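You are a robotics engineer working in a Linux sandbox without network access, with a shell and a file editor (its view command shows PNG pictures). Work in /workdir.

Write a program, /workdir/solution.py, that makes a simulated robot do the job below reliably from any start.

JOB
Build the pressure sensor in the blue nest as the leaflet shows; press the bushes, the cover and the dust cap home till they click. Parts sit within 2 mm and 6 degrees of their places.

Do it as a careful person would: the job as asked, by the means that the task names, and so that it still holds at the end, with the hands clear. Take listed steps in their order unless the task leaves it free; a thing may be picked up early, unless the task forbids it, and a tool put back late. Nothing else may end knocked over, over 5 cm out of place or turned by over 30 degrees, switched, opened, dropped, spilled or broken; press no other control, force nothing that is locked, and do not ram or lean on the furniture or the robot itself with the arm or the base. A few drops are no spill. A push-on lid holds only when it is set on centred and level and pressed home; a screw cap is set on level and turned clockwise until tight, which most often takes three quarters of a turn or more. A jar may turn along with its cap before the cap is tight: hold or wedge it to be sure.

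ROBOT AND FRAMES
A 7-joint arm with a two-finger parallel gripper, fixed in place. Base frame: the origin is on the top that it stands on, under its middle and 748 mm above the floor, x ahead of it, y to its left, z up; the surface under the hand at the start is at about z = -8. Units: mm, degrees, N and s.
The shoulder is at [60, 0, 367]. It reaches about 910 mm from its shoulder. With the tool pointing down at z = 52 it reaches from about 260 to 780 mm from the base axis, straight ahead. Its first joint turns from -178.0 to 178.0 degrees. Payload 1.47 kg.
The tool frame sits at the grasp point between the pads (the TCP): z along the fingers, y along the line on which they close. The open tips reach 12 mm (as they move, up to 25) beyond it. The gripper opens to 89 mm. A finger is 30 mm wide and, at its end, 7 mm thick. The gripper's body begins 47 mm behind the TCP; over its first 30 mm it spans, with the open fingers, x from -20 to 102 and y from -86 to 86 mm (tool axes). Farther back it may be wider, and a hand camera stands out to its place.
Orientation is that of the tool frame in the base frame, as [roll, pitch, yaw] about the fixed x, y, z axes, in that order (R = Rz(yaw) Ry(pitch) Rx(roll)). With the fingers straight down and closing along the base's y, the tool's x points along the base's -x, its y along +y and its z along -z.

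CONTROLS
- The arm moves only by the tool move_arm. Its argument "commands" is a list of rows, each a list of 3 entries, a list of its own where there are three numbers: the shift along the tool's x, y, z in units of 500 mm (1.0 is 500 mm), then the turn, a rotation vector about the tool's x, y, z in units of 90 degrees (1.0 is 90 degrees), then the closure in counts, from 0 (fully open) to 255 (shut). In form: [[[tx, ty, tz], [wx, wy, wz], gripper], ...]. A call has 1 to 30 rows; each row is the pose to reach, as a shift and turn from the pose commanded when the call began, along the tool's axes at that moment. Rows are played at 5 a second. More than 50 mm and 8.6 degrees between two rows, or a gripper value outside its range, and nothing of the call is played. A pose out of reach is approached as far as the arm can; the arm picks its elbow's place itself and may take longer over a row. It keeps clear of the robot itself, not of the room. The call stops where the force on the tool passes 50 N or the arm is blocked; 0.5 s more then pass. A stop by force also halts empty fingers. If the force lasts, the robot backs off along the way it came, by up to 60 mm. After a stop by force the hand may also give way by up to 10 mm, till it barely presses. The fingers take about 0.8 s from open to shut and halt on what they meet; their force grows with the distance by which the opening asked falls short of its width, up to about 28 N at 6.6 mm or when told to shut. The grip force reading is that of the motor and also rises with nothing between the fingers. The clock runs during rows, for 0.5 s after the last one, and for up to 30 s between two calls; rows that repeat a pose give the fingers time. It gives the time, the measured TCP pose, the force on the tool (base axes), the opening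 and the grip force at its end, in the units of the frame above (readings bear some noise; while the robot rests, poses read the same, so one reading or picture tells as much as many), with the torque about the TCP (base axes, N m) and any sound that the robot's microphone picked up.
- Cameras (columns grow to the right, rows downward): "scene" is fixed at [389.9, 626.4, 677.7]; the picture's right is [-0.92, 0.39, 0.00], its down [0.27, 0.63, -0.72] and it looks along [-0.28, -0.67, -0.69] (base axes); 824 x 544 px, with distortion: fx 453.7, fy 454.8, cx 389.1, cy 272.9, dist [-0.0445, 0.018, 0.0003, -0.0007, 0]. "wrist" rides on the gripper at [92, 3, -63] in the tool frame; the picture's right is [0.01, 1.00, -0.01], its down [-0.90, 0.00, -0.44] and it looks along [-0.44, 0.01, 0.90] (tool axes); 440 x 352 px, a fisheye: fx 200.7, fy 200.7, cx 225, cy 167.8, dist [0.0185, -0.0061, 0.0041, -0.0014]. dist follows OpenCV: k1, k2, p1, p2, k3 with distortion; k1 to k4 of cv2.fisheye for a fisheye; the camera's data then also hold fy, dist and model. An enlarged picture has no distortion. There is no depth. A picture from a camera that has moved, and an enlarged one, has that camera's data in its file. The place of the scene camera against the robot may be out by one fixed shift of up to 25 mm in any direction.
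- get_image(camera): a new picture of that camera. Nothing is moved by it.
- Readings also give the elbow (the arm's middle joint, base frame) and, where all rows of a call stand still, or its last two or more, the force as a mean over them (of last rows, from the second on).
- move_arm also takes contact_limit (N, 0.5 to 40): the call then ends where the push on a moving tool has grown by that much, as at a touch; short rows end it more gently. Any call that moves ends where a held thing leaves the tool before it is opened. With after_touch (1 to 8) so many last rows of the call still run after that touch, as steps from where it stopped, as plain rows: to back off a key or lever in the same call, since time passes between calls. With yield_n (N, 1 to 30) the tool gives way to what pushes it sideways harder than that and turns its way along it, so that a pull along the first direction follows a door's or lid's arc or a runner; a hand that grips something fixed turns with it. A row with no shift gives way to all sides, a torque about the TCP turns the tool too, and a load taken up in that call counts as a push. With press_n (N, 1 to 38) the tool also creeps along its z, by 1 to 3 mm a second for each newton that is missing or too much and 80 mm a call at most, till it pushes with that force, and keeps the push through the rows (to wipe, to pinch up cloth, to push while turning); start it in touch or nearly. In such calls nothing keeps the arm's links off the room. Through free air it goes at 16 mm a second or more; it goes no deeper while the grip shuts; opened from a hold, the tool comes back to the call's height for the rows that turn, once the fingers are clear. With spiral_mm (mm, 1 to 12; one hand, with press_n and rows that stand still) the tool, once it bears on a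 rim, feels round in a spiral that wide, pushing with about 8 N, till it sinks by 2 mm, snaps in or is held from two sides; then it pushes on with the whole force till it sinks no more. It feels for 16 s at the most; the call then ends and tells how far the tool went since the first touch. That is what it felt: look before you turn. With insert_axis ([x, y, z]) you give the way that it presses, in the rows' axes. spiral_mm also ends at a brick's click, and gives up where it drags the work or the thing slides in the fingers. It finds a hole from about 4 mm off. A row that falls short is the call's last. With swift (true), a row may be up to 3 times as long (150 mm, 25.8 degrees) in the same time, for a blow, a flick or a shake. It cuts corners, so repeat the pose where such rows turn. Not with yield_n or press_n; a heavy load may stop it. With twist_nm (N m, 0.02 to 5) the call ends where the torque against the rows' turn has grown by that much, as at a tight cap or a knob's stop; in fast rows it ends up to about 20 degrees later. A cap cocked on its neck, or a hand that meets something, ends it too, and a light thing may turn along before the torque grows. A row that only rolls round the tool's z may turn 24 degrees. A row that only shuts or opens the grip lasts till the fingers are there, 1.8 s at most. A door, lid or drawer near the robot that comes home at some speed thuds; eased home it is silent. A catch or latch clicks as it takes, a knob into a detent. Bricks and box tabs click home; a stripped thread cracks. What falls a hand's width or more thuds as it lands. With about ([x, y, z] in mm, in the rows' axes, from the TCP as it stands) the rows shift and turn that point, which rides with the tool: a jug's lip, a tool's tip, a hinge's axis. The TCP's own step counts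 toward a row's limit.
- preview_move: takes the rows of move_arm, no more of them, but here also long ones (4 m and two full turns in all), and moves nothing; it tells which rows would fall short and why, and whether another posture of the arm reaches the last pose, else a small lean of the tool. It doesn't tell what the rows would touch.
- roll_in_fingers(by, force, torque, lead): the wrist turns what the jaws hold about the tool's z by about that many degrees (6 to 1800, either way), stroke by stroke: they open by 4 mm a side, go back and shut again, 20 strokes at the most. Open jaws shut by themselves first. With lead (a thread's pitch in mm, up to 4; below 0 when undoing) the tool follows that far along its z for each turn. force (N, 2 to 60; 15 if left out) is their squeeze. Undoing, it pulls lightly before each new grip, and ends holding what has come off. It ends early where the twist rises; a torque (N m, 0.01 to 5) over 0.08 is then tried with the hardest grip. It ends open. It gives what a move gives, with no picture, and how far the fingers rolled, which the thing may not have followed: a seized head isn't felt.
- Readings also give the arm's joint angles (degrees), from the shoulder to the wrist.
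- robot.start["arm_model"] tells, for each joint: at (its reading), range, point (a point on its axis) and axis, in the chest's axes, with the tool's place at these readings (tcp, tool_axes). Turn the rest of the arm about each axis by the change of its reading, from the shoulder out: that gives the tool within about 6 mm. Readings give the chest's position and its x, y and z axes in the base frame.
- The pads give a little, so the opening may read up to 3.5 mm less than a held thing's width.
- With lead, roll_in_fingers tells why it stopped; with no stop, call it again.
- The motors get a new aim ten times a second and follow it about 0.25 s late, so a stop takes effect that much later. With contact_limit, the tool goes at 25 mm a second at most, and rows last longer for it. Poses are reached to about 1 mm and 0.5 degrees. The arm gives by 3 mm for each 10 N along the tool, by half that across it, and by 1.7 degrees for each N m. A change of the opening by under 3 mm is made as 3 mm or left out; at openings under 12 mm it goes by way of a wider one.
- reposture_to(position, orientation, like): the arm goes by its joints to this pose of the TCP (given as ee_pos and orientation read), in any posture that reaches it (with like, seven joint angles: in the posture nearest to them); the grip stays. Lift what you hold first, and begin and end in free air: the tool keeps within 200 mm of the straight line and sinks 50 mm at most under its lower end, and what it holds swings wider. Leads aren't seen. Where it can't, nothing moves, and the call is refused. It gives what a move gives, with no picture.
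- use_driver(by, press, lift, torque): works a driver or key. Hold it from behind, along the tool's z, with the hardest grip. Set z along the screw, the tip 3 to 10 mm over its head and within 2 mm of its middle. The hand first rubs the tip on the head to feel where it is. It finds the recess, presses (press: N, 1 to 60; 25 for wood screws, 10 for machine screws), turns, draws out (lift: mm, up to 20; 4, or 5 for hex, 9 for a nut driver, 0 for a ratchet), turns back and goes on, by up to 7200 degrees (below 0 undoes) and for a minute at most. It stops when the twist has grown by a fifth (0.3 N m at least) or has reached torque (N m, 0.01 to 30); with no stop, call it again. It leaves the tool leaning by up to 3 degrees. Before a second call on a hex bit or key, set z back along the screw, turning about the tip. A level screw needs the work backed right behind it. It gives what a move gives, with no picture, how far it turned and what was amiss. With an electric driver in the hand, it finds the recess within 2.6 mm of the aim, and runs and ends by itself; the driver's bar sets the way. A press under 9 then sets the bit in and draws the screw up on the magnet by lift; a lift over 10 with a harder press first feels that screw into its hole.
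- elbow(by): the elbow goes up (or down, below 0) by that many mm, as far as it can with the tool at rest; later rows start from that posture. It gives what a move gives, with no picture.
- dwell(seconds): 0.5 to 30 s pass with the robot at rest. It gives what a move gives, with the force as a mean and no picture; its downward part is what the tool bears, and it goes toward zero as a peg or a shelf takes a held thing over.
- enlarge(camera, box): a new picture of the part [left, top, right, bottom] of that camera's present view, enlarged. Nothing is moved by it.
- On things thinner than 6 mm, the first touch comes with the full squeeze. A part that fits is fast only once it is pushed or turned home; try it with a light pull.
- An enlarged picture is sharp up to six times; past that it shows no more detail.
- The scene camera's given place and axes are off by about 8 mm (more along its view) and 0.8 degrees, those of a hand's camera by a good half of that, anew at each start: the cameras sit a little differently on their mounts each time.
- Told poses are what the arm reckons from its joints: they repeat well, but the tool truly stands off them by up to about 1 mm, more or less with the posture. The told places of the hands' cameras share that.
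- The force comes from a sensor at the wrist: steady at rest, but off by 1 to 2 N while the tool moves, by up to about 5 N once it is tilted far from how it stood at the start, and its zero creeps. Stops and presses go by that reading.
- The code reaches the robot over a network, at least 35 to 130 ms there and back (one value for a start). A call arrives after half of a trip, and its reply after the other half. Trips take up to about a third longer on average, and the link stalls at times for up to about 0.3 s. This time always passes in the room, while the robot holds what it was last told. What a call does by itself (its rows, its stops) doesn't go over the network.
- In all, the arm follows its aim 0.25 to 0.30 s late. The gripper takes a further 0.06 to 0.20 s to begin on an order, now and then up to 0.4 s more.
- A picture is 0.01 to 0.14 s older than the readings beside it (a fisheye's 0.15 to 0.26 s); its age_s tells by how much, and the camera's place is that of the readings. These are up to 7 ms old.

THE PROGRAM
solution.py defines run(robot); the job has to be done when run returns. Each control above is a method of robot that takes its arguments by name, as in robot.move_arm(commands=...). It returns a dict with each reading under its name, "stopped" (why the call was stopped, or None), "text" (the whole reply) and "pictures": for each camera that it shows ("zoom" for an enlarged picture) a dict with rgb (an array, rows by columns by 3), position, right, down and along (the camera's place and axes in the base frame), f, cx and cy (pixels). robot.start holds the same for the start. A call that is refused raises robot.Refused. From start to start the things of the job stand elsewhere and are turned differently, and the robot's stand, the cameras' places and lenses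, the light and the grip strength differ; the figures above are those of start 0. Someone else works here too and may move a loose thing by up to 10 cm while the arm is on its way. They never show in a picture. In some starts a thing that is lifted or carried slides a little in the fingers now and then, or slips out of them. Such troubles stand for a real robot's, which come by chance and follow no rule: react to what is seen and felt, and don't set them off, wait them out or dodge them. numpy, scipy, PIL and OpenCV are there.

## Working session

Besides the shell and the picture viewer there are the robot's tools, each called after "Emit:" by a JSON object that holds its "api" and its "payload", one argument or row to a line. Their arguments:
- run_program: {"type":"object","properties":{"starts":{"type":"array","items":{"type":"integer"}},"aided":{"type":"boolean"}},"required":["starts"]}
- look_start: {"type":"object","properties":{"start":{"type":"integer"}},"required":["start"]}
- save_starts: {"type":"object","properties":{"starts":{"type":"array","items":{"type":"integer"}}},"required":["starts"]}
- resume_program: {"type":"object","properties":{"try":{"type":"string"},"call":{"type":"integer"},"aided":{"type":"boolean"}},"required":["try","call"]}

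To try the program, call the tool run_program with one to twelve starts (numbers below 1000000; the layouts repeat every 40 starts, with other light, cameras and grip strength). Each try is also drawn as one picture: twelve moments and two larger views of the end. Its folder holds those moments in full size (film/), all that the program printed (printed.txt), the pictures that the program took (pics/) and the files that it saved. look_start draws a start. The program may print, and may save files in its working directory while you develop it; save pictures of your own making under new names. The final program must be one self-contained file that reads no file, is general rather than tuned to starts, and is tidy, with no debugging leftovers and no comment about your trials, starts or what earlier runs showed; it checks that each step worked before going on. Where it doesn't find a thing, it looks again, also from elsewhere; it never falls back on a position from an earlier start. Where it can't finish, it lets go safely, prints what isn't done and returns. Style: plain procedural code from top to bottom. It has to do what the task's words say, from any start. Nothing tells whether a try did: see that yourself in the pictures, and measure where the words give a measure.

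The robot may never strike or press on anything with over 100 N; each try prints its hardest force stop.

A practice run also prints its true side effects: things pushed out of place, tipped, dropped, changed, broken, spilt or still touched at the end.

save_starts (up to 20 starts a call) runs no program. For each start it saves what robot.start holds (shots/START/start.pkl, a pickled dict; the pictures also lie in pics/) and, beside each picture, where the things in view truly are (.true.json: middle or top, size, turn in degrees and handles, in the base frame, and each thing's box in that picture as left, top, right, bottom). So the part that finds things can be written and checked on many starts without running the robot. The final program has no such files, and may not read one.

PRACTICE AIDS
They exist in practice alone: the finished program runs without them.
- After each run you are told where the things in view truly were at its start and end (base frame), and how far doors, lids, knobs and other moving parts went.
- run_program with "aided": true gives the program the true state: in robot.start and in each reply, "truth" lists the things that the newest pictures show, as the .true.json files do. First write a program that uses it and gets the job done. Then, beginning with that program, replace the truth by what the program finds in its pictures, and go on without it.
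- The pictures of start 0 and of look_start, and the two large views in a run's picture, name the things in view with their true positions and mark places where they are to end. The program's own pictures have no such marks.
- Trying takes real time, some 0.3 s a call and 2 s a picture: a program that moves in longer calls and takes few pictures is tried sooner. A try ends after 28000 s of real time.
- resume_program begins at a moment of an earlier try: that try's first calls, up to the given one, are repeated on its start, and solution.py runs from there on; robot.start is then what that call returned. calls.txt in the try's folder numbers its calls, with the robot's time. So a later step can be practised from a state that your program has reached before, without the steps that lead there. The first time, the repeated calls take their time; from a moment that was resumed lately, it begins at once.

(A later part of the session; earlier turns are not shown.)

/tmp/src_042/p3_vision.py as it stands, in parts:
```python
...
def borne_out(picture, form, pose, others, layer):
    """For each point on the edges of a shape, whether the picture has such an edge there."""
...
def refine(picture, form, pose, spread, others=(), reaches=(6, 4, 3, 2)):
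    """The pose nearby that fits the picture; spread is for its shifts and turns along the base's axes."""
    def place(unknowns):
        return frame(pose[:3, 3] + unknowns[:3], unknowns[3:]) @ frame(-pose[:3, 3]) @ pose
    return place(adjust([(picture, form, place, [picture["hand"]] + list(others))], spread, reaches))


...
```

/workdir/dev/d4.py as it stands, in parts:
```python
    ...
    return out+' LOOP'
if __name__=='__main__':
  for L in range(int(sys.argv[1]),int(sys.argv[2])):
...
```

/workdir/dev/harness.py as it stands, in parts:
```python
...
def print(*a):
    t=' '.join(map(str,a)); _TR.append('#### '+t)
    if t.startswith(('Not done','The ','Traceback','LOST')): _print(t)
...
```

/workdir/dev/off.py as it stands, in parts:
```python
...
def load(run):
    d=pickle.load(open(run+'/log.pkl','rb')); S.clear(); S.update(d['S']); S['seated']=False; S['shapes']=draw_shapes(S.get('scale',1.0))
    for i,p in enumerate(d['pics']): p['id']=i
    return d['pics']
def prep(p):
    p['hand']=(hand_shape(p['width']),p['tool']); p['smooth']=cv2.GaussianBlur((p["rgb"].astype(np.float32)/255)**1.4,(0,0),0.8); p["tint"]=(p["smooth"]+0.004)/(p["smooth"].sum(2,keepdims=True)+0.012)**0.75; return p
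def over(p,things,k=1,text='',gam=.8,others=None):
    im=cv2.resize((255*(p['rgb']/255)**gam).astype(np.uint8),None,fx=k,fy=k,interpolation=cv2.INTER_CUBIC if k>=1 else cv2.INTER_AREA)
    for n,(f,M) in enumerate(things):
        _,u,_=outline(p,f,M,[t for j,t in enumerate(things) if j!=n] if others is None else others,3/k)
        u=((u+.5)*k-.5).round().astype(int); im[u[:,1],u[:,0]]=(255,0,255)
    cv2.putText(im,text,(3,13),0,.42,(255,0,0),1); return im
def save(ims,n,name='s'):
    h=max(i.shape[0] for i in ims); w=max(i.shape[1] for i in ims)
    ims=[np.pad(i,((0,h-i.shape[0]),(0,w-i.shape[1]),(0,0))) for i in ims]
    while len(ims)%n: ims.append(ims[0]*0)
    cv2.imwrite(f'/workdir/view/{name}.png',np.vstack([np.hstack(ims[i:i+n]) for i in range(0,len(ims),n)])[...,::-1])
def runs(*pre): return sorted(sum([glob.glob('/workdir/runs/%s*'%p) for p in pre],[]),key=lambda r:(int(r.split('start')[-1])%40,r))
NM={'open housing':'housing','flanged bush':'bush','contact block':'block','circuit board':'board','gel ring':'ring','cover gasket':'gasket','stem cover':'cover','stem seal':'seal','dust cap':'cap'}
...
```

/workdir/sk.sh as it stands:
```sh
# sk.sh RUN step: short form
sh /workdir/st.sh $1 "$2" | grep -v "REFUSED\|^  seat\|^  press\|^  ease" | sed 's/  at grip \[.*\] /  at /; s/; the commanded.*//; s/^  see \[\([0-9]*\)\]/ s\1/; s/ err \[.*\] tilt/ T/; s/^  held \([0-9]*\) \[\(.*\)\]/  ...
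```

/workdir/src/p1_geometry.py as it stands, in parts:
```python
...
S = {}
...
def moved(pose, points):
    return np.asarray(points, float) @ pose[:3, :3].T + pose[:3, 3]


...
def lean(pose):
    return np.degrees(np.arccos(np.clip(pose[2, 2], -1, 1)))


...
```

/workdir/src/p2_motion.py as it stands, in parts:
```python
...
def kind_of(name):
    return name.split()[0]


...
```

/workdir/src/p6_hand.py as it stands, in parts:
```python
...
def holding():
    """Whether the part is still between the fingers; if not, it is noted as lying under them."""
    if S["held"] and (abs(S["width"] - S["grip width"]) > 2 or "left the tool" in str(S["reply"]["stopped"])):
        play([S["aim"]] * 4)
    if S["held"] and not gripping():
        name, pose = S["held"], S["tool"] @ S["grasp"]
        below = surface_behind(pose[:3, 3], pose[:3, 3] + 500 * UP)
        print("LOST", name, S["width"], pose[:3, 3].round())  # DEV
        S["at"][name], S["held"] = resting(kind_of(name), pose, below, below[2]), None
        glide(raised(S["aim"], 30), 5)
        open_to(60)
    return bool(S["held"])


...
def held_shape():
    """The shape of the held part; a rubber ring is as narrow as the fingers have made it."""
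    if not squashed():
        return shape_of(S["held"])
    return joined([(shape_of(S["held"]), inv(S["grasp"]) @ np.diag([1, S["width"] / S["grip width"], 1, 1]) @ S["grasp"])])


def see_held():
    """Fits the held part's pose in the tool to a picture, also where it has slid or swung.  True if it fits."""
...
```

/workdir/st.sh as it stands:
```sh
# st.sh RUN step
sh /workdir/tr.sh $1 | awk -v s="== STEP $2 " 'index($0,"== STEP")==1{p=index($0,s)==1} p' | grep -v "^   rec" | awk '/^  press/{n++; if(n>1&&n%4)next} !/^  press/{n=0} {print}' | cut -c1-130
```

```bash
cd /workdir && python3 dev/sum.py 045; echo; sh sk.sh 045_start127 block; echo; sh sk.sh 045_start117 gasket; echo; sh sk.sh 045_start115 cover | cut -c1-1500
```

```text
045_start125 L5 OK survey refused5 | gasket:ease2 TRUE ring[-0.5 -0.4 -1. ]/0 gasket[ 0.9 -0.7 -0.4]/0
045_start127 L7 FAIL block:at grip8,down8,spiral6,LOST1,REFUSED3,end[ 26.9 -13.3  67.5],like0.06 TRUE block[191.5  75.4  -0.8]/0 board[534.5 -42.8 -19.9]/0 ring[442.2  64.4  -6.2]/0 gasket[526.5 136.6  -0.6]/0 seal[492.   63.8 -27.4]/0
045_start128 L8 OK survey refused3 | block:at grip2 | gasket:ease2 TRUE board[1.  0.3 0.2]/0
045_start139 L19 OK survey refused5 | seal:down2 | cap:spiral1 TRUE gasket[-0.1 -1.1 -0.6]/0 seal[-0.1 -1.1  0.4]/0
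045_start140 L20 OK housing:at grip2,down7,spiral6 | block:spiral1 TRUE board[-0.7 -0.3  0.9]/0 gasket[-1.1 -0.1  0.4]/0 seal[-1.1 -0.1  1.3]/1
045_start145 L25 OK board:spiral1 | cover:at grip2,spiral1 | cap:at grip2 TRUE block[ 0.7  0.8 -0.4]/0 seal[-0.3  0.5  1. ]/1
045_start146 L26 OK bush 1:at grip2,REFUSED5 | bush 2:at grip2 | block:spiral1 | cap:spiral1 TRUE ring[1.6 0.3 0.3]/0
045_start113 L33 OK survey refused5 | touch ['1.68'] | bush 1:at grip3,LOST1 | board:at grip2,LOST1 | ring:down6 | gasket:at grip2,LOST1 TRUE ring[-1.4 -1.1 -0.4]/0
045_start114 L34 OK survey refused5 | bush 2:spiral1 | cap:REFUSED2 
045_start115 L35 FAIL board:at grip2 | cover:at grip2,LOST2,NOCLICK,end[ 36.4  77.6 133.7] TRUE seal[348.7 -21.2 -41.7]/0
045_start116 L36 OK cap:at grip2 TRUE ring[-1.4 -0.   0.2]/0
045_start117 L37 FAIL housing:at grip3,LOST1,thud1 | gasket:at grip3,LOST2,end[ 5.6  7.6 16.1],F40 TRUE ring[ 0.9 -0.3 -0.6]/0 gasket[-4.3  4.   6.7]/13 seal[255.9 -55.5 -38. ]/0

== STEP block call 178; s48 0.99 lean 0.0 T 0
M [157. -25.2 84. ] t 253.8; s49 0.94 lean 0.0 T 0; at -0.4 slant 0; grip 10.1 9.9; h50 [-3.66 -0.67 4.21 -0.1 -1.78 0.07] 0.82; h51 [-0.19 -0.08 0.19 0.08 -0.13 -0.07] 0.83; down (0, 0) [ 0.38 -0.13 -2.93] [ 0.3 -0.1 0.1] [-0.2, 0.0, -0.1]; s53 0.46 lean 0.0 T 21; s54 0.97 lean 21.0 T 21
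M [ 4.3 4. 21. ] t 294.8; s56 0.97 lean 20.9 T 21; at -0.13 slant 21; grip 10.1 13.7; s58 0.95 lean 20.2 T 20
M [ 3.7 4.1 20.2] t 326.2; s60 0.96 lean 19.8 T 20; at -0.13 slant 20; grip 10.1 13.7; s62 0.95 lean 19.6 T 20
M [ 3.2 4.2 19.6] t 353.2; s64 0.97 lean 19.7 T 20; at 0.09 slant 20; grip 10.1 13.3; h65 [ 0.47 -0.75 -0.32 -0.2 -2.02 1.19] 0.63; h66 [-0.25 -0.13 -1.15 0.11 7.21 -0.39] 0.75; down (0, 0) [ -2.79 -0.1 -11.3 ] [ 0.2 6. -0.4] [-0.3, 0.1, 0.3]; h68 [ 0.03 0.3 -0.03 -0.06 0.01 0.69] 0.81; down (0, 0) [-1.77 -0.57 -8. ] [-0.1 0. -0.1] [-0.1, 0.4, 0.0]; spiral [-1.81 0.63 -7.5 ] [-0.3 0.1 0.8] [-1.9, 0.3, 5.2]; h70 [-0.1 -0.25 0.09 0.2 -0.06 -0.78] 0.73; down (1, 0) [-1.01 0.27 -7.88] [-0.2 0. -0.5] [-0.1, 0.3, 0.1]; spiral [-2.47 0.3 -7.35] [-0.5 0.1 0.6] [1.0, 1.4, 4.1]; h72 [ 0.08 -0.23 0.02 -0.27 0.05 -0.84] 0.76; down (-1, 0) [-1.91 0.41 -7.49] [-0. -0.1 -0.1] [-0.3, 0.3, 0.2]; spiral [-2.44 1.53 -7.15] [0.2 0.4 0.9] [-1.6, 0.1, 5.4]; h74 [ 0.05 0.02 -0.06 0.06 0.03 -0.11] 0.82; down (0, 1) [-1.05 0.6 -7.82] [-0.3 0.1 -0.2] [-0.2, 0.1, 0.2]; spiral [ 1.3 1.11 -7.64] [-0.4 0. -1. ] [-0.8, -1.2, 5.9]; h76 [ 0.1 0.02 -0.03 -0.04 0.03 0.07] 0.81; down (0, -1) [ 0.14 0.55 -8.06] [ 0. -0.2 0.1] [-0.2, -0.1, 0.5]; spiral [-1.36 1.81 -7.42] [-0.2 0.1 0.3] [-1.3, 1.1, 5.3]; h78 [-0.04 0.27 0.06 0.05 0.03 -0.09] 0.77; s80 0.94 lean 0.0 T 0; s81 0.97 lean 0.0 T 0
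M [117.9 -25.1 18.1] t 534.1; s82 0.96 lean 0.0 T 0; at 0.51 slant 0; grip 24.2 0.0; s84 0.95 lean 0.1 T 0; s85 0.97 lean 0.0 T 0
M [103.7 -25.2 18.1] t 567.3; s86 0.95 lean 0.0 T 0; at 0.47 slant 0; grip 24.2 23.9; h87 [-0.04 -0.25 0.1 -0.14 0.37 0.04] 0.84; h88 [-0.32 -0.2 0.35 0.07 -4.56 0.05] 0.74; down (0, 0) [ 0.41 0.22 -7.14] [ 0. -0.1 0. ] [-0.2, 0.3, 0.0]; spiral [ 1.4 3.28 -5.37] [-0. -0.1 -0.5] [-1.3, 0.9, 5.7]; h90 [ -0.25 0.24 0.2 -0.25 -12.22 -0.31] 0.65; h92 [-0.17 -0.06 -0.17 -0.19 -0.07 -0.13] 0.69; s119 0.75 lean 177.0 T 3; s120 0.03 lean 177.0 T 90; s121 0.79 lean 88.9 T 90
M [146.6 10.5 90.8] t 820.8; s122 0.2 lean 88.9 T 90; s124 0.87 lean 91.5 T 90; s126 0.79 lean 0.2 T 0; s127 0.88 lean 90.2 T 90
M [153.7 -20.1 91.9] t 879.3; s128 0.93 lean 90.1 T 90; at 2.33 slant 20; grip 24.2 23.9; h129 [ 0.79 -0.2 1.5 0.07 4.49 0.11] 0.91; s131 0.96 lean 0.1 T 0; s133 0.82 lean 0.2 T 0; s134 0.97 lean 0.0 T 0
M [181.4 -25.2 56.4] t 963.6; s135 0.95 lean 0.0 T 0; at -0.01 slant 0; grip 24.2 24.3; ! 478 [334.5, 269.1, 94.2] the held thing left the tool;LOST block 0.0 [332. 272. 59.]; s136 0.05 lean 0.2 T 0; s137 0.07 lean 0.2 T 0; s139 0.88 lean 0.1 T 0; s140 0.96 lean 0.3 T 0
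M [ 26.8 -12.8 67.4] t 1017.3; s142 0.97 lean 0.3 T 0
M [ 26.7 -13.1 67.5] t 1029.7; s144 0.96 lean 0.3 T 0
M [ 27. -12.9 67.4] t 1042.3; s146 0.96 lean 0.3 T 0
M [ 26.8 -13.1 67.4] t 1054.8; s148 0.96 lean 0.3 T 0
M [ 26.8 -13. 67.4] t 1067.4; s150 0.97 lean 0.3 T 0
M [ 26.8 -13.1 67.5] t 1080.0; s152 0.96 lean 0.3 T 0
M [ 26.9 -13. 67.4] t 1092.6; s154 0.96 lean 0.3 T 0
M [ 26.8 -13.2 67.4] t 1105.3; s156 0.96 lean 0.3 T 0
M [ 26.9 -13.1 67.4] t 1117.9; s158 0.95 lean 0.3 T 0
M [ 27. -13.3 67.4] t 1130.4; s160 0.95 lean 0.3 T 0
M [ 26.9 -13.3 67.5] t 1143.0;Not done: the block could not be fitted, nor what follows it.;

== STEP gasket call 322; s82 0.98 lean 0.0 T 0
M [293.5 -12.3 7.2] t 521.0; s83 0.99 lean 0.0 T 0; at 1.68 slant 0; grip 3.5 3.6; ! 338 [237.3, 554.8, 81.8] the held thing left the tool;LOST gasket 0.0 [212. 550. 56.]; s84 0.3 lean 0.6 T 19; s85 0.3 lean 0.6 T 19; s90 0.79 lean 18.3 T 19; s91 0.93 lean 18.7 T 19
M [56.6 -6.7 18.7] t 585.2; s92 0.8 lean 18.9 T 19; at 0.07 slant 27; grip 3.5 3.6; ! 375 [264.2, 533.1, 38.4] stopped in row 4: the held thing left the tool;LOST gasket 0.0 [228. 527. 22.]; s93 0.9 lean 18.2 T 19
M [55.5 -6.4 18.3] t 613.2; s94 0.92 lean 18.5 T 19; at 0.17 slant 27; grip 3.5 3.6; h95 [-1.25 -0.96 -0.56 -0.78 0.9 0.91] 0.95; h96 [ 0.24 -0.06 -0.06 -0.14 0.18 -0.06] 0.94; down (0, 0) [-3.54 -0.56 -9.76] [ 0. -0. -0.2] [0.2, -0.8, 1.8]; s98 0.78 lean 11.2 T 9
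M [ 1.5 6.3 12.2] t 649.2; ! 446 [198.0, 576.7, 53.1] stopped in row 3: the held thing left the tool; s101 0.66 lean 9.3 T 13
M [ 3.2 0.7 13.9] t 715.2; s104 0.71 lean 12.8 T 13
M [ 5.7 7.7 16. ] t 732.9; s107 0.68 lean 12.8 T 13
M [ 5.7 7.5 16. ] t 751.3; s110 0.69 lean 12.9 T 13
M [ 5.6 7.5 16.1] t 767.7; s113 0.67 lean 12.8 T 13
M [ 5.7 7.5 16. ] t 784.4; s116 0.69 lean 12.8 T 13
M [ 5.6 7.6 16. ] t 800.4; s119 0.69 lean 12.9 T 13
M [ 5.7 7.6 16. ] t 818.1; s122 0.68 lean 12.8 T 13
M [ 5.7 7.5 16. ] t 833.8; s125 0.68 lean 12.9 T 13
M [ 5.7 7.7 16. ] t 849.7; s128 0.68 lean 12.8 T 13
M [ 5.6 7.7 16. ] t 866.9; s131 0.7 lean 12.9 T 13
M [ 5.6 7.2 16. ] t 882.6; s134 0.69 lean 12.8 T 13
M [ 5.7 7.7 16. ] t 900.0; s137 0.69 lean 12.8 T 13
M [ 5.7 7.5 16. ] t 915.9; s140 0.69 lean 12.8 T 13
M [ 5.6 7.6 16. ] t 933.5; s143 0.69 lean 12.8 T 13
M [ 5.7 7.7 16. ] t 949.3; s146 0.68 lean 12.9 T 13
M [ 5.6 7.6 16.1] t 965.2;Not done: the gasket could not be fitted, nor what follows it.;

== STEP cover call 358; s84 0.84 lean 0.0 T 0
M [159.1 -33.4 50.1] t 548.0; s85 0.78 lean 0.0 T 0; at 0.78 slant 0; grip 15.8 15.5; ! 372 [163.8, 377.5, 99.5] stopped in row 5: the held thing left the tool;LOST cover 0.0 [164. 377. 49.]; s86 0.84 lean 0.0 T 0
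M [160.2 -33.4 48.9] t 574.4; s87 0.85 lean 0.0 T 0; at -0.38 slant 0; grip 15.8 15.5; ! 390 [275.3, 296.5, 112.7] the held thing left the tool;LOST cover 0.0 [274. 298. 62.]; s88 0.65 lean 133.6 T 0
M [ 36.4 77.6 133.7] t 602.6;Traceback (most recent call last):;
```

```bash
cd /workdir && cat dev/sh.py; python3 dev/sh.py 045_start127 49 50 51 52 53 54 56 65 -n 4; awk '/== STEP block/{p=1} p' runs/045_start127/trace.txt | head -52 | cut -c1-200
```

```text
# usage: sh.py run ids... [-k scale] [-n cols] [-raw]
exec(open('/workdir/dev/off.py').read())
a=sys.argv[2:]; k=1; n=4; raw='-raw' in a
if raw: a.remove('-raw')
if '-k' in a: i=a.index('-k'); k=float(a[i+1]); del a[i:i+2]
if '-n' in a: i=a.index('-n'); n=int(a[i+1]); del a[i:i+2]
P=load(runs(sys.argv[1])[0]); ims=[]
for i in a:
    if ':' in i: P=load(runs(i.split(':')[0])[0]); i=i.split(':')[1]
    p=prep(P[int(i)]); th=[]
    if 'fit' in p and not raw: th=[(shape_of(p['fit'][0]),p['fit'][1])]
    oth=[p['hand']]+[(shape_of(n_),M) for n_,M in p['at'].items() if th and n_ not in(p['fit'][0],'tray')]
    ims.append(over(p,th,k,'%s %s c%d'%(i,p['tag'],p['call']),others=oth))
save(ims,min(n,len(ims)))
#### == STEP block call 178
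179 253.1 rep [386.6, 375.5, 118.2] [179.9, 15.1, 48.7] F[-0.2, 0.2, 0.0] w0.0 g22.3 j[48, 33, 1, 106, -1, 56, 1]   
180 253.8 mov [386.8, 375.3, 118.7] [179.9, 14.9, 48.7] F[-0.2, 0.3, -0.1] w0.0 g22.6 j[48, 33, 1, 106, -1, 56, 1]   
####   see [48] 0.99 lean 0.0 err [-0.6 -0.1 -0.1] tilt 0
#### block misfit [157.  -25.2  84. ] t 253.8
182 256.4 mov [386.8, 375.2, 118.6] [179.9, 14.9, 48.7] F[-0.2, 0.2, 0.1] w20.9 g0.1 j[48, 33, 1, 106, -1, 56, 1]   
183 257.9 rep [409.1, 395.0, 87.1] [179.8, 0.0, 81.9] F[-0.1, 0.2, 0.0] w20.9 g0.0 j[48, 33, 1, 115, -1, 32, -32]   
184 258.7 mov [409.0, 394.7, 86.9] [179.8, 0.0, 81.8] F[-0.1, 0.2, 0.2] w20.9 g0.0 j[48, 33, 1, 115, -1, 32, -32]   
####   see [49] 0.94 lean 0.0 err [-0.5 -0.  -0.1] tilt 0
186 260.9 mov [409.1, 394.8, 87.0] [179.8, 0.0, 81.8] F[-0.1, 0.2, 0.0] w20.9 g0.1 j[48, 33, 1, 115, -1, 32, -32]   
187 264.1 mov [408.7, 394.8, 40.3] [179.8, 0.0, 81.8] F[-0.1, 0.2, -0.2] w20.9 g0.0 j[48, 40, 1, 114, -2, 26, -32] {'contact_limit': 4}  
188 265.9 mov [408.8, 394.9, 34.6] [179.8, 0.0, 81.8] F[-0.1, 0.2, 0.2] w20.9 g0.1 j[48, 41, 1, 113, -2, 26, -32] {'contact_limit': 3}  
####   at grip [-0.1, 0.2, 0.2] -0.4 slant 0
189 267.3 mov [408.9, 394.9, 34.7] [179.8, 0.0, 81.8] F[0.0, 0.2, 0.5] w9.9 g27.6 j[48, 41, 1, 113, -2, 26, -32]   
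190 268.1 mov [408.8, 394.9, 34.7] [179.8, 0.0, 81.8] F[0.1, 0.3, 0.2] w9.9 g27.7 j[48, 41, 1, 113, -2, 26, -32]   
####   grip 10.1 9.9 [-0.   0.3  0.3]
191 269.5 mov [408.8, 395.0, 46.1] [179.9, 0.0, 81.8] F[0.0, 0.2, -0.2] w9.9 g27.5 j[47, 39, 1, 114, -2, 27, -32]   
192 271.1 mov [408.4, 395.0, 87.4] [179.8, 0.0, 81.8] F[0.1, 0.4, -0.2] w9.9 g27.9 j[47, 33, 2, 115, -2, 32, -32]   
193 273.4 rep [354.9, 247.3, 95.4] [180.0, 0.0, -1.9] F[0.1, 0.2, -0.1] w9.9 g28.0 j[40, 14, 0, 147, 0, 20, 42]   
####   held 50 [-3.66 -0.67  4.21 -0.1  -1.78  0.07] 0.82
195 275.0 mov [357.8, 246.8, 99.4] [-179.9, -1.8, -2.1] F[-0.3, 0.2, -0.4] w9.9 g27.8 j[42, 13, -2, 148, -2, 18, 44]   
196 276.9 mov [357.6, 246.6, 75.0] [-179.9, -1.8, -2.1] F[-0.1, 0.1, -0.1] w9.9 g27.7 j[42, 18, -2, 147, -3, 14, 44] {'contact_limit': 4}  
####   held 51 [-0.19 -0.08  0.19  0.08 -0.13 -0.07] 0.83
####   seat 52 [-0.82  0.08  0.03] 0.12 0.77
199 279.6 mov [357.3, 246.5, 73.9] [-179.9, -1.8, -2.1] F[-0.1, 0.2, 0.1] w9.9 g28.3 j[42, 18, -2, 147, -3, 14, 44] {'contact_limit': 4}  
200 281.6 mov [357.4, 246.6, 67.3] [-179.9, -1.8, -2.1] F[-0.2, 0.0, -0.1] w9.9 g28.3 j[42, 19, -2, 147, -3, 12, 44] {'contact_limit': 3}  
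####   down (0, 0) [ 0.38 -0.13 -2.93] [ 0.3 -0.1  0.1] [-0.2, 0.0, -0.1]
201 282.8 mov [357.4, 246.7, 67.2] [179.7, -2.1, -2.0] F[-0.3, 0.2, -0.1] w17.1 g0.3 j[43, 19, -3, 147, -4, 12, 46]   
202 284.2 mov [356.9, 246.5, 77.0] [179.8, -2.1, -2.0] F[-0.4, 0.1, -0.1] w17.1 g0.0 j[43, 17, -3, 147, -3, 14, 46]   
203 285.6 mov [357.2, 246.6, 119.4] [179.8, -2.1, -2.0] F[0.0, 0.2, -0.3] w17.1 g0.0 j[42, 9, -2, 148, -3, 22, 45]   
204 287.3 rep [330.9, 230.2, 145.3] [-179.8, 14.8, 39.9] F[-0.1, 0.2, -0.2] w17.1 g0.0 j[37, 8, 3, 139, 0, 48, 1]   
205 288.1 mov [330.9, 230.2, 145.1] [-179.9, 14.9, 39.8] F[-0.3, 0.1, -0.2] w17.1 g0.1 j[37, 8, 3, 139, 0, 48, 1]   
####    rec 53 block [(0, 0.24, -65), (88, 0.3, -33), (175, 0.48, 63), (15, 0.41, 62), (39, 0.39, 61), (60, 0.57, 157)]
####   see [53] 0.46 lean 0.0 err [-1.1  0.3 -3.9] tilt 21
207 294.0 rep [352.3, 181.8, 128.5] [-179.9, -4.9, 90.1] F[-0.1, 0.5, 0.0] w17.1 g0.0 j[27, 1, 4, 157, 12, 20, -70]   
208 294.8 mov [352.4, 181.9, 128.1] [-179.9, -4.9, 90.0] F[-0.2, 0.2, 0.0] w17.1 g0.0 j[27, 1, 4, 157, 12, 20, -70]   
####   see [54] 0.97 lean 21.0 err [-0.7 -0.2 -0.7] tilt 21
####   seat 55 [-0.56 -0.64  0.08] 0.11 0.82
#### block misfit [ 4.3  4.  21. ] t 294.8
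211 298.1 mov [352.4, 181.9, 128.1] [-179.9, -4.9, 90.0] F[-0.2, 0.3, -0.3] w21.3 g0.1 j[27, 1, 4, 157, 12, 20, -70]   
212 302.6 rep [327.6, 247.3, 110.5] [-179.6, -20.9, -2.2] F[-0.1, 0.1, -0.2] w21.3 g0.0 j[47, 8, -6, 153, -76, 13, 117]   
213 303.4 mov [327.4, 247.2, 110.5] [-179.6, -20.9, -2.1] F[-0.2, 0.2, -0.3] w21.3 g0.1 j[47, 8, -6, 153, -76, 13, 117]   
####   see [56] 0.97 lean 20.9 err [-0.5  0.1 -0.5] tilt 21
215 305.2 mov [327.2, 248.3, 110.3] [179.6, -20.8, -1.8] F[-0.2, 0.0, -0.3] w21.3 g0.1 j[47, 8, -6, 153, -74, 14, 115]   
216 308.4 mov [344.9, 247.8, 66.8] [179.6, -20.9, -1.8] F[-0.2, 0.1, 0.0] w21.3 g0.0 j[43, 19, -4, 146, -93, 12, 132] {'contact_limit': 4}  
217 310.2 mov [346.8, 247.6, 61.8] [179.6, -20.9, -1.9] F[0.1, 0.3, -0.2] w21.3 g0.1 j[43, 21, -4, 145, -95, 12, 134] {'contact_limit': 3}  
####   at grip [0.1, 0.3, -0.2] -0.13 slant 21
218 316.0 mov [346.6, 245.7, 62.0] [179.4, -20.8, -1.9] F[-0.2, -3.4, 1.2] w13.7 g27.7 j[43, 20, -5, 145, -94, 12, 134]   
219 316.8 mov [346.6, 245.7, 62.0] [179.4, -20.8, -1.9] F[-0.4, -3.1, 1.2] w13.7 g28.2 j[43, 20, -5, 145, -94, 12, 134]   
####   grip 10.1 13.7 [0.4 1.8 0.1]
220 318.3 mov [346.0, 247.6, 61.5] [179.8, -21.2, -2.0] F[-0.3, 0.0, -0.3] w21.7 g0.0 j[43, 21, -4, 145, -96, 12, 135]   
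221 320.1 mov [330.9, 248.2, 111.4] [179.8, -21.2, -2.0] F[-0.1, 0.0, -0.3] w21.7 g0.1 j[43, 8, -2, 153, -75, 15, 116]   
```

View /workdir/view/s.png

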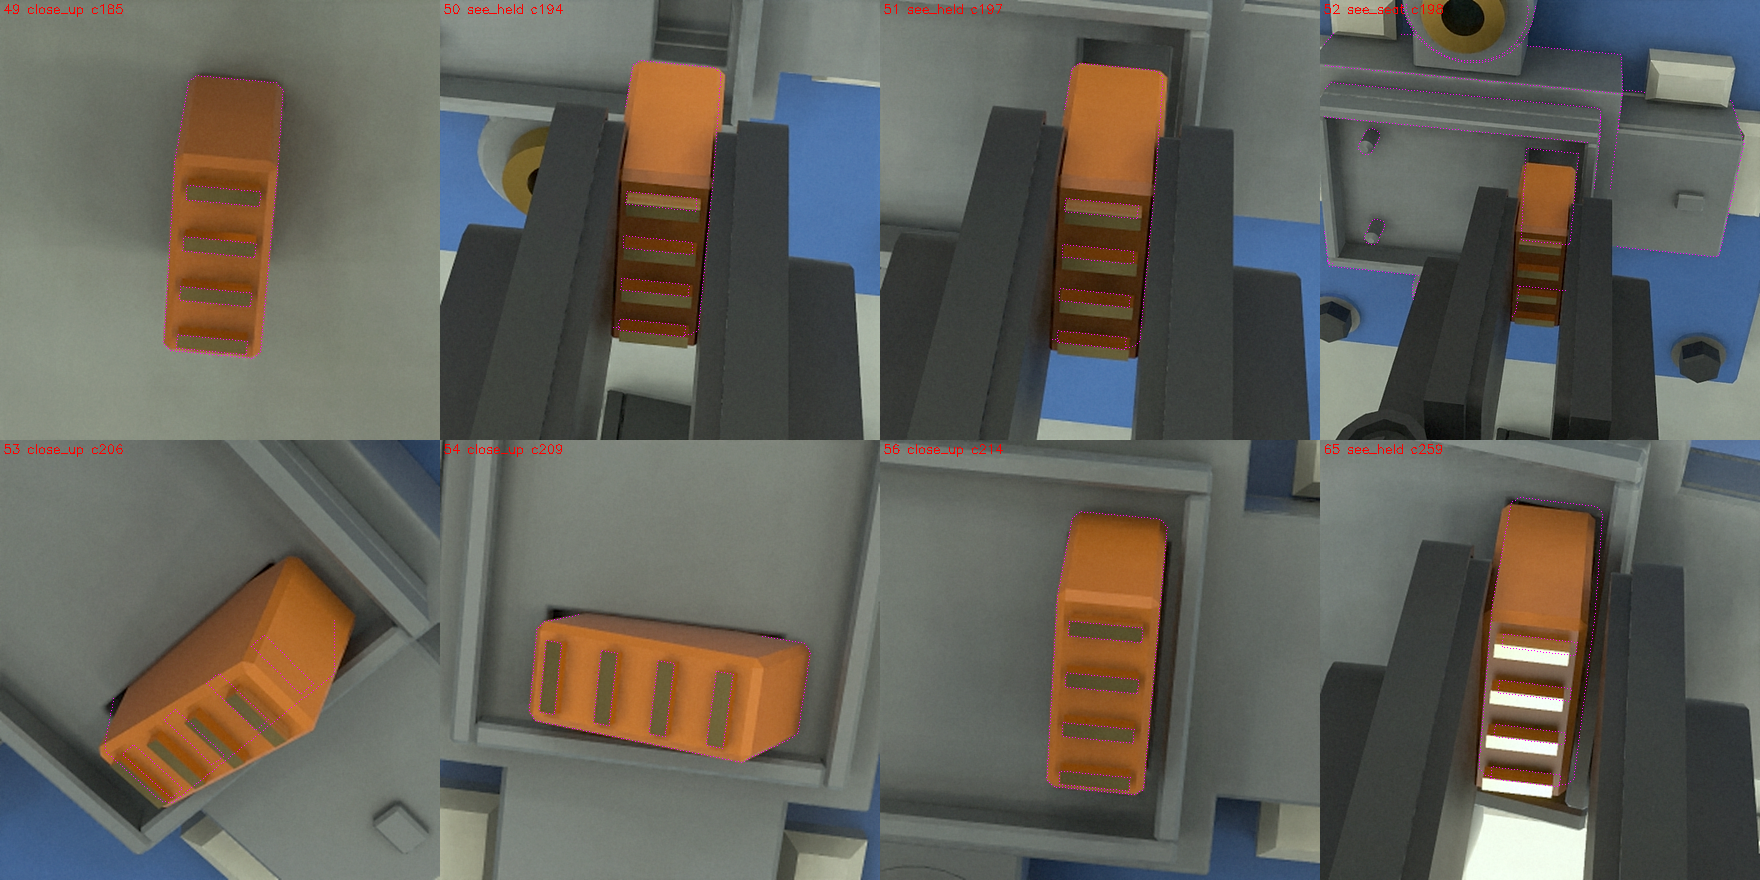

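```bash
cd /workdir && cat dev/off.py; cat > dev/g1.py <<'E'
# see_held errors against truth
exec(open('/workdir/dev/off.py').read())
for r in runs(*sys.argv[1:]):
    try: P=load(r)
    except Exception: continue
    for i,p in enumerate(P):
        if p['tag']!='see_held' or 'fit' not in p: continue
        k=kind_of(p['held']); ts=[t for t in p['truth'] or [] if NM.get(t['name'])==k]
        if not ts: continue
        mid=S['shapes'][k]['middle']; T=p['tool']; pri=moved(p['grasp'],mid); fit=moved(inv(T)@p['fit'][1],mid)
        t=min(ts,key=lambda t:norm(t['centre']-T[:3,3])); tr=moved(inv(T),t['centre'])
        if norm(tr-pri)>2.2 or norm(tr-fit)>2.0 or abs(t['tilt']-lean(T@p['grasp']))>4:
            print(r[14:],i,k,'slide',(tr-pri).round(1),'tilt %d/%d/%d'%(lean(T@p['grasp']),t['tilt'],lean(p['fit'][1])),'err',(fit-tr).round(1),'<<<' if norm(fit-tr)>2 else '')
E
python3 dev/g1.py 040 041 042 044 045 | cut -c1-140
```

```text
import glob,pickle,sys,time
exec(''.join(open(f).read() for f in sorted(glob.glob('/workdir/src/p*.py'))))
np.set_printoptions(suppress=True,precision=2,linewidth=200)
def load(run):
    d=pickle.load(open(run+'/log.pkl','rb')); S.clear(); S.update(d['S']); S['seated']=False; S['shapes']=draw_shapes(S.get('scale',1.0))
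    for i,p in enumerate(d['pics']): p['id']=i
    return d['pics']
def prep(p):
    p['hand']=(hand_shape(p['width']),p['tool']); p['smooth']=cv2.GaussianBlur((p["rgb"].astype(np.float32)/255)**1.4,(0,0),0.8); p["tint"]=(p["smooth"]+0.004)/(p["smooth"].sum(2,keepdims=True)+0.012)**0.75; return p
def over(p,things,k=1,text='',gam=.8,others=None):
    im=cv2.resize((255*(p['rgb']/255)**gam).astype(np.uint8),None,fx=k,fy=k,interpolation=cv2.INTER_CUBIC if k>=1 else cv2.INTER_AREA)
    for n,(f,M) in enumerate(things):
        _,u,_=outline(p,f,M,[t for j,t in enumerate(things) if j!=n] if others is None else others,3/k)
        u=((u+.5)*k-.5).round().astype(int); im[u[:,1],u[:,0]]=(255,0,255)
    cv2.putText(im,text,(3,13),0,.42,(255,0,0),1); return im
def save(ims,n,name='s'):
    h=max(i.shape[0] for i in ims); w=max(i.shape[1] for i in ims)
    ims=[np.pad(i,((0,h-i.shape[0]),(0,w-i.shape[1]),(0,0))) for i in ims]
    while len(ims)%n: ims.append(ims[0]*0)
    cv2.imwrite(f'/workdir/view/{name}.png',np.vstack([np.hstack(ims[i:i+n]) for i in range(0,len(ims),n)])[...,::-1])
def runs(*pre): return sorted(sum([glob.glob('/workdir/runs/%s*'%p) for p in pre],[]),key=lambda r:(int(r.split('start')[-1])%40,r))
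NM={'open housing':'housing','flanged bush':'bush','contact block':'block','circuit board':'board','gel ring':'ring','cover gasket':'gasket','stem cover':'cover','stem seal':'seal','dust cap':'cap'}
def true_pose(t):
    M=frame(t['centre'][:2]+[t['foot_top_z'][0]],(0,0,t['yaw']))
    return M@frame((0,13*S['scale'],0)) if t['name']=='open housing' else M
045_start125 93 seal slide [-0.3  0.2 -1.5] tilt 0/3/1 err [-1.7  0.4  1.7] <<<
045_start125 94 seal slide [ 2.1 -0.6 -1.2] tilt 0/2/0 err [-1.8  0.6  1.6] <<<
045_start127 50 block slide [ 0.1  0.3 -0.4] tilt 0/0/1 err [-3.9 -1.   4.7] <<<
045_start127 51 block slide [ 3.4  0.3 -4. ] tilt 0/2/0 err [-3.7 -0.5  4.3] <<<
045_start127 65 block slide [ 0.8 -1.3 -2.2] tilt 0/2/2 err [-0.7  0.6  2.1] <<<
045_start127 66 block slide [ 1.   1.4 -0.8] tilt 0/7/7 err [-0.7 -1.5 -0.1] 
045_start127 90 block slide [ 1.1  0.2 -1. ] tilt 0/1/12 err [-2.4  0.1  0.9] <<<
045_start127 92 block slide [ 2.3 -0.6 -0.7] tilt 0/13/0 err [-2.3  0.5  0.9] <<<
045_start127 129 block slide [1.  0.3 2.1] tilt 9/5/5 err [ 0.1 -0.3  0.1] 
045_start128 77 gasket slide [-0.9  0.1  0.2] tilt 0/0/1 err [-0.4  1.1  2.3] <<<
045_start128 78 gasket slide [ 1.3 -1.  -2.3] tilt 0/2/0 err [-1.5  1.1  2.4] <<<
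041_start91 75 gasket slide [ 1.  -0.7 -0.3] tilt 0/0/1 err [ 1.7  0.5 -2.9] <<<
041_start91 76 gasket slide [-2.3  0.5  3.3] tilt 0/2/1 err [-0.1 -0.2  0.1] 
041_start94 90 seal slide [ 2.5  0.5 -0.6] tilt 0/2/1 err [-2.2  0.   0.6] <<<
041_start95 37 bush slide [-0.8  0.1  1.7] tilt 0/0/0 err [ 1.1 -0.2 -1.8] <<<
041_start97 25 housing slide [-1.4 -0.4  0.8] tilt 0/0/0 err [ 1.4  1.4 -1. ] <<<
041_start97 26 housing slide [-1.3 -1.6  0.5] tilt 0/1/0 err [ 1.5  1.6 -0.3] <<<
041_start97 32 bush slide [-0.6 -0.1  1. ] tilt 0/1/1 err [ 1.3  0.9 -1.4] <<<
041_start97 64 ring slide [-1.  -0.5  0.7] tilt 0/0/0 err [ 1.1  1.8 -0.8] <<<
041_start98 101 seal slide [-1.3  0.4 -1.2] tilt 0/6/2 err [ 0.3 -1.3  0.8] 
041_start98 102 seal slide [-0.3  0.1 -1.8] tilt 0/6/0 err [-1.1 -1.2  1.6] <<<
045_start140 26 housing slide [  1.6 -26.7   0.8] tilt 0/0/0 err [-0.7 26.5 -0.2] <<<
045_start140 27 housing slide [  0.6 -27.   -0.1] tilt 0/0/0 err [-0.4 26.9  0. ] <<<
045_start140 29 housing slide [  0.7 -26.6  -0. ] tilt 0/0/0 err [-0.9 26.2  0.1] <<<
045_start140 31 housing slide [  0.5 -26.9  -1. ] tilt 0/0/0 err [-0.4 26.7  1. ] <<<
045_start140 33 housing slide [  0.8 -26.9  -0.5] tilt 0/0/0 err [-0.7 26.7  0.3] <<<
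045_start140 35 housing slide [  0.3 -27.   -1.4] tilt 0/0/0 err [-0.2 26.6  0.9] <<<
045_start140 37 housing slide [  0.8 -27.1  -0.6] tilt 0/0/0 err [-0.6 26.6  0.4] <<<
045_start140 39 housing slide [ -0.1 -27.   -0.5] tilt 8/8/8 err [-0.3 26.4  0.3] <<<
042_start101 90 seal slide [ 1.5  0.4 -1. ] tilt 0/0/0 err [-1.9  0.5  1.3] <<<
042_start101 91 seal slide [ 2.1 -0.3 -0.6] tilt 0/0/0 err [-1.8  0.5  0.4] 
042_start102 107 seal slide [ 2.2  0.4 -1.5] tilt 0/3/0 err [-2.5 -0.8  1.5] <<<
042_start102 108 seal slide [ 2.1  0.8 -1.5] tilt 0/2/0 err [-1.9 -0.8  1.3] <<<
044_start142 65 bush slide [0.4 0.7 1.2] tilt 152/157/154 err [ 1.7  0.6 -1.6] <<<
044_start142 108 block slide [ 1.9  0.3 -0.7] tilt 161/18/160 err [-2.1  0.3  0.6] <<<
042_start107 56 block slide [ 0.5 -0.8  2.7] tilt 90/90/90 err [-0.9  0.1 -0.6] 
042_start107 120 cover slide [-0.2  0.4  3.8] tilt 0/0/0 err [-0.  -1.2  0.1] 
042_start110 26 housing slide [ 1.1 -1.8 -0.6] tilt 0/0/0 err [-0.8  1.6  0.4] 
042_start110 42 bush slide [ 0.7 -2.2  0.2] tilt 0/0/0 err [-0.   1.9 -0.4] 
042_start110 123 block slide [ 2.5  1.2 -1.5] tilt 89/170/84 err [ 3.5 -0.8 -3.4] <<<
042_start110 164 block slide [ 0.9 -0.5  1.1] tilt 0/173/0 err [-0.3  0.9 -1.4] 
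042_start110 165 block slide [-0.1 -0.7  3.6] tilt 0/173/17 err [ 0.5  1.1 -0.9] 
042_start110 167 block slide [ 0.5 -0.5  3.6] tilt 0/173/13 err [-0.5  0.7 -0.2] 
042_start110 169 block slide [ 0.3 -0.2  3.7] tilt 0/173/0 err [ 1.6  0.9 -4.5] <<<
042_start110 171 block slide [-0.1 -0.6  4. ] tilt 0/173/13 err [ 0.2  0.7 -1.3] 
042_start110 173 block slide [ 0.1 -0.   3.4] tilt 0/173/0 err [ 2.1  0.8 -3.8] <<<
042_start110 175 block slide [0.1 0.6 3.6] tilt 0/173/12 err [ 0.2  0.1 -0.9] 
042_start110 177 block slide [ 0.7 -0.   3.2] tilt 0/172/0 err [ 1.8  0.8 -4. ] <<<
042_start110 226 block slide [-1.3  1.1  5.6] tilt 0/92/9 err [ 33.8  -0.7 -32.3] <<<
042_start110 237 block slide [ 1.1 -1.8 -0.2] tilt 0/0/0 err [-0.7  2.  -0.1] <<<
042_start110 260 gasket slide [ 0.8 -1.8 -0.9] tilt 0/0/0 err [-0.6  2.1  1.2] <<<
042_start110 282 seal slide [ 0.4 -0.3 -0.9] tilt 0/0/0 err [-1.2  1.1  1.8] <<<
042_start110 283 seal slide [ 2.1 -0.7 -1.4] tilt 0/1/0 err [-1.8  0.7  1. ] <<<
044_start151 119 block slide [-0.5  0.   0.9] tilt 107/108/107 err [-9.   0.4  6.8] <<<
045_start113 41 bush slide [-0.5  0.1  2.2] tilt 6/6/8 err [ 0.4 -0.3 -0.8] 
045_start114 104 cap slide [-3.8 -0.1  4.9] tilt 0/5/5 err [ 0.5  0.3 -0.3] 
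045_start116 91 seal slide [ 0.8  1.2 -0.9] tilt 0/0/0 err [-1.4 -1.6  1. ] <<<
```

```bash
cd /workdir && cat > dev/g2.py <<'E'
# replay see_held offline
exec(open('/workdir/dev/off.py').read())
def mark(p,n,M): p['new']=(n,M)
def replay(p):
    global snap
    prep(p); S.update(mount=p['mount'],held=p['held'],grasp=p['grasp'].copy(),tool=p['tool'],width=p['width'],at=dict(p['at']))
    S['grip width']={'ring':19,'seal':24}.get(p['held'],0)*S['scale'] or p['width']
    snap=lambda *a: p
    return see_held()
if __name__=='__main__':
    P=load(runs(sys.argv[1])[0]); ims=[]
    for i in sys.argv[2:]:
        p=P[int(i)]; replay(p); f=held_shape(); b=p['tool']@p['grasp']
        a=refine(p,f,b,(1,.5,.3,.5,1,1),reaches=(6,4,3,2))
        for M in (b,a,p['new'][1]):
            print(np.r_[(inv(p['tool'])@M)[:3,3]-p['grasp'][:3,3]].round(2),[ (round((borne_out(p,f,M,(),l)-.3).sum()),round(borne_out(p,f,M,(),l).mean(),2)) for l in('smooth','tint')])
            ims.append(over(p,[(f,M)],1.5,i,others=[p['hand']]))
    save(ims,3)
E
python3 dev/g2.py 045_start127 50
```

```text
  held 50 [ 0.03  0.04 -0.12  0.29  0.24  0.14] 0.72
[-0.  0.  0.] [(112, np.float64(0.7)), (98, np.float64(0.65))]
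[ 0.08 -0.03 -0.12] [(118, np.float64(0.72)), (116, np.float64(0.71))]
[ 0.09 -0.03 -0.12] [(118, np.float64(0.72)), (116, np.float64(0.71))]
```

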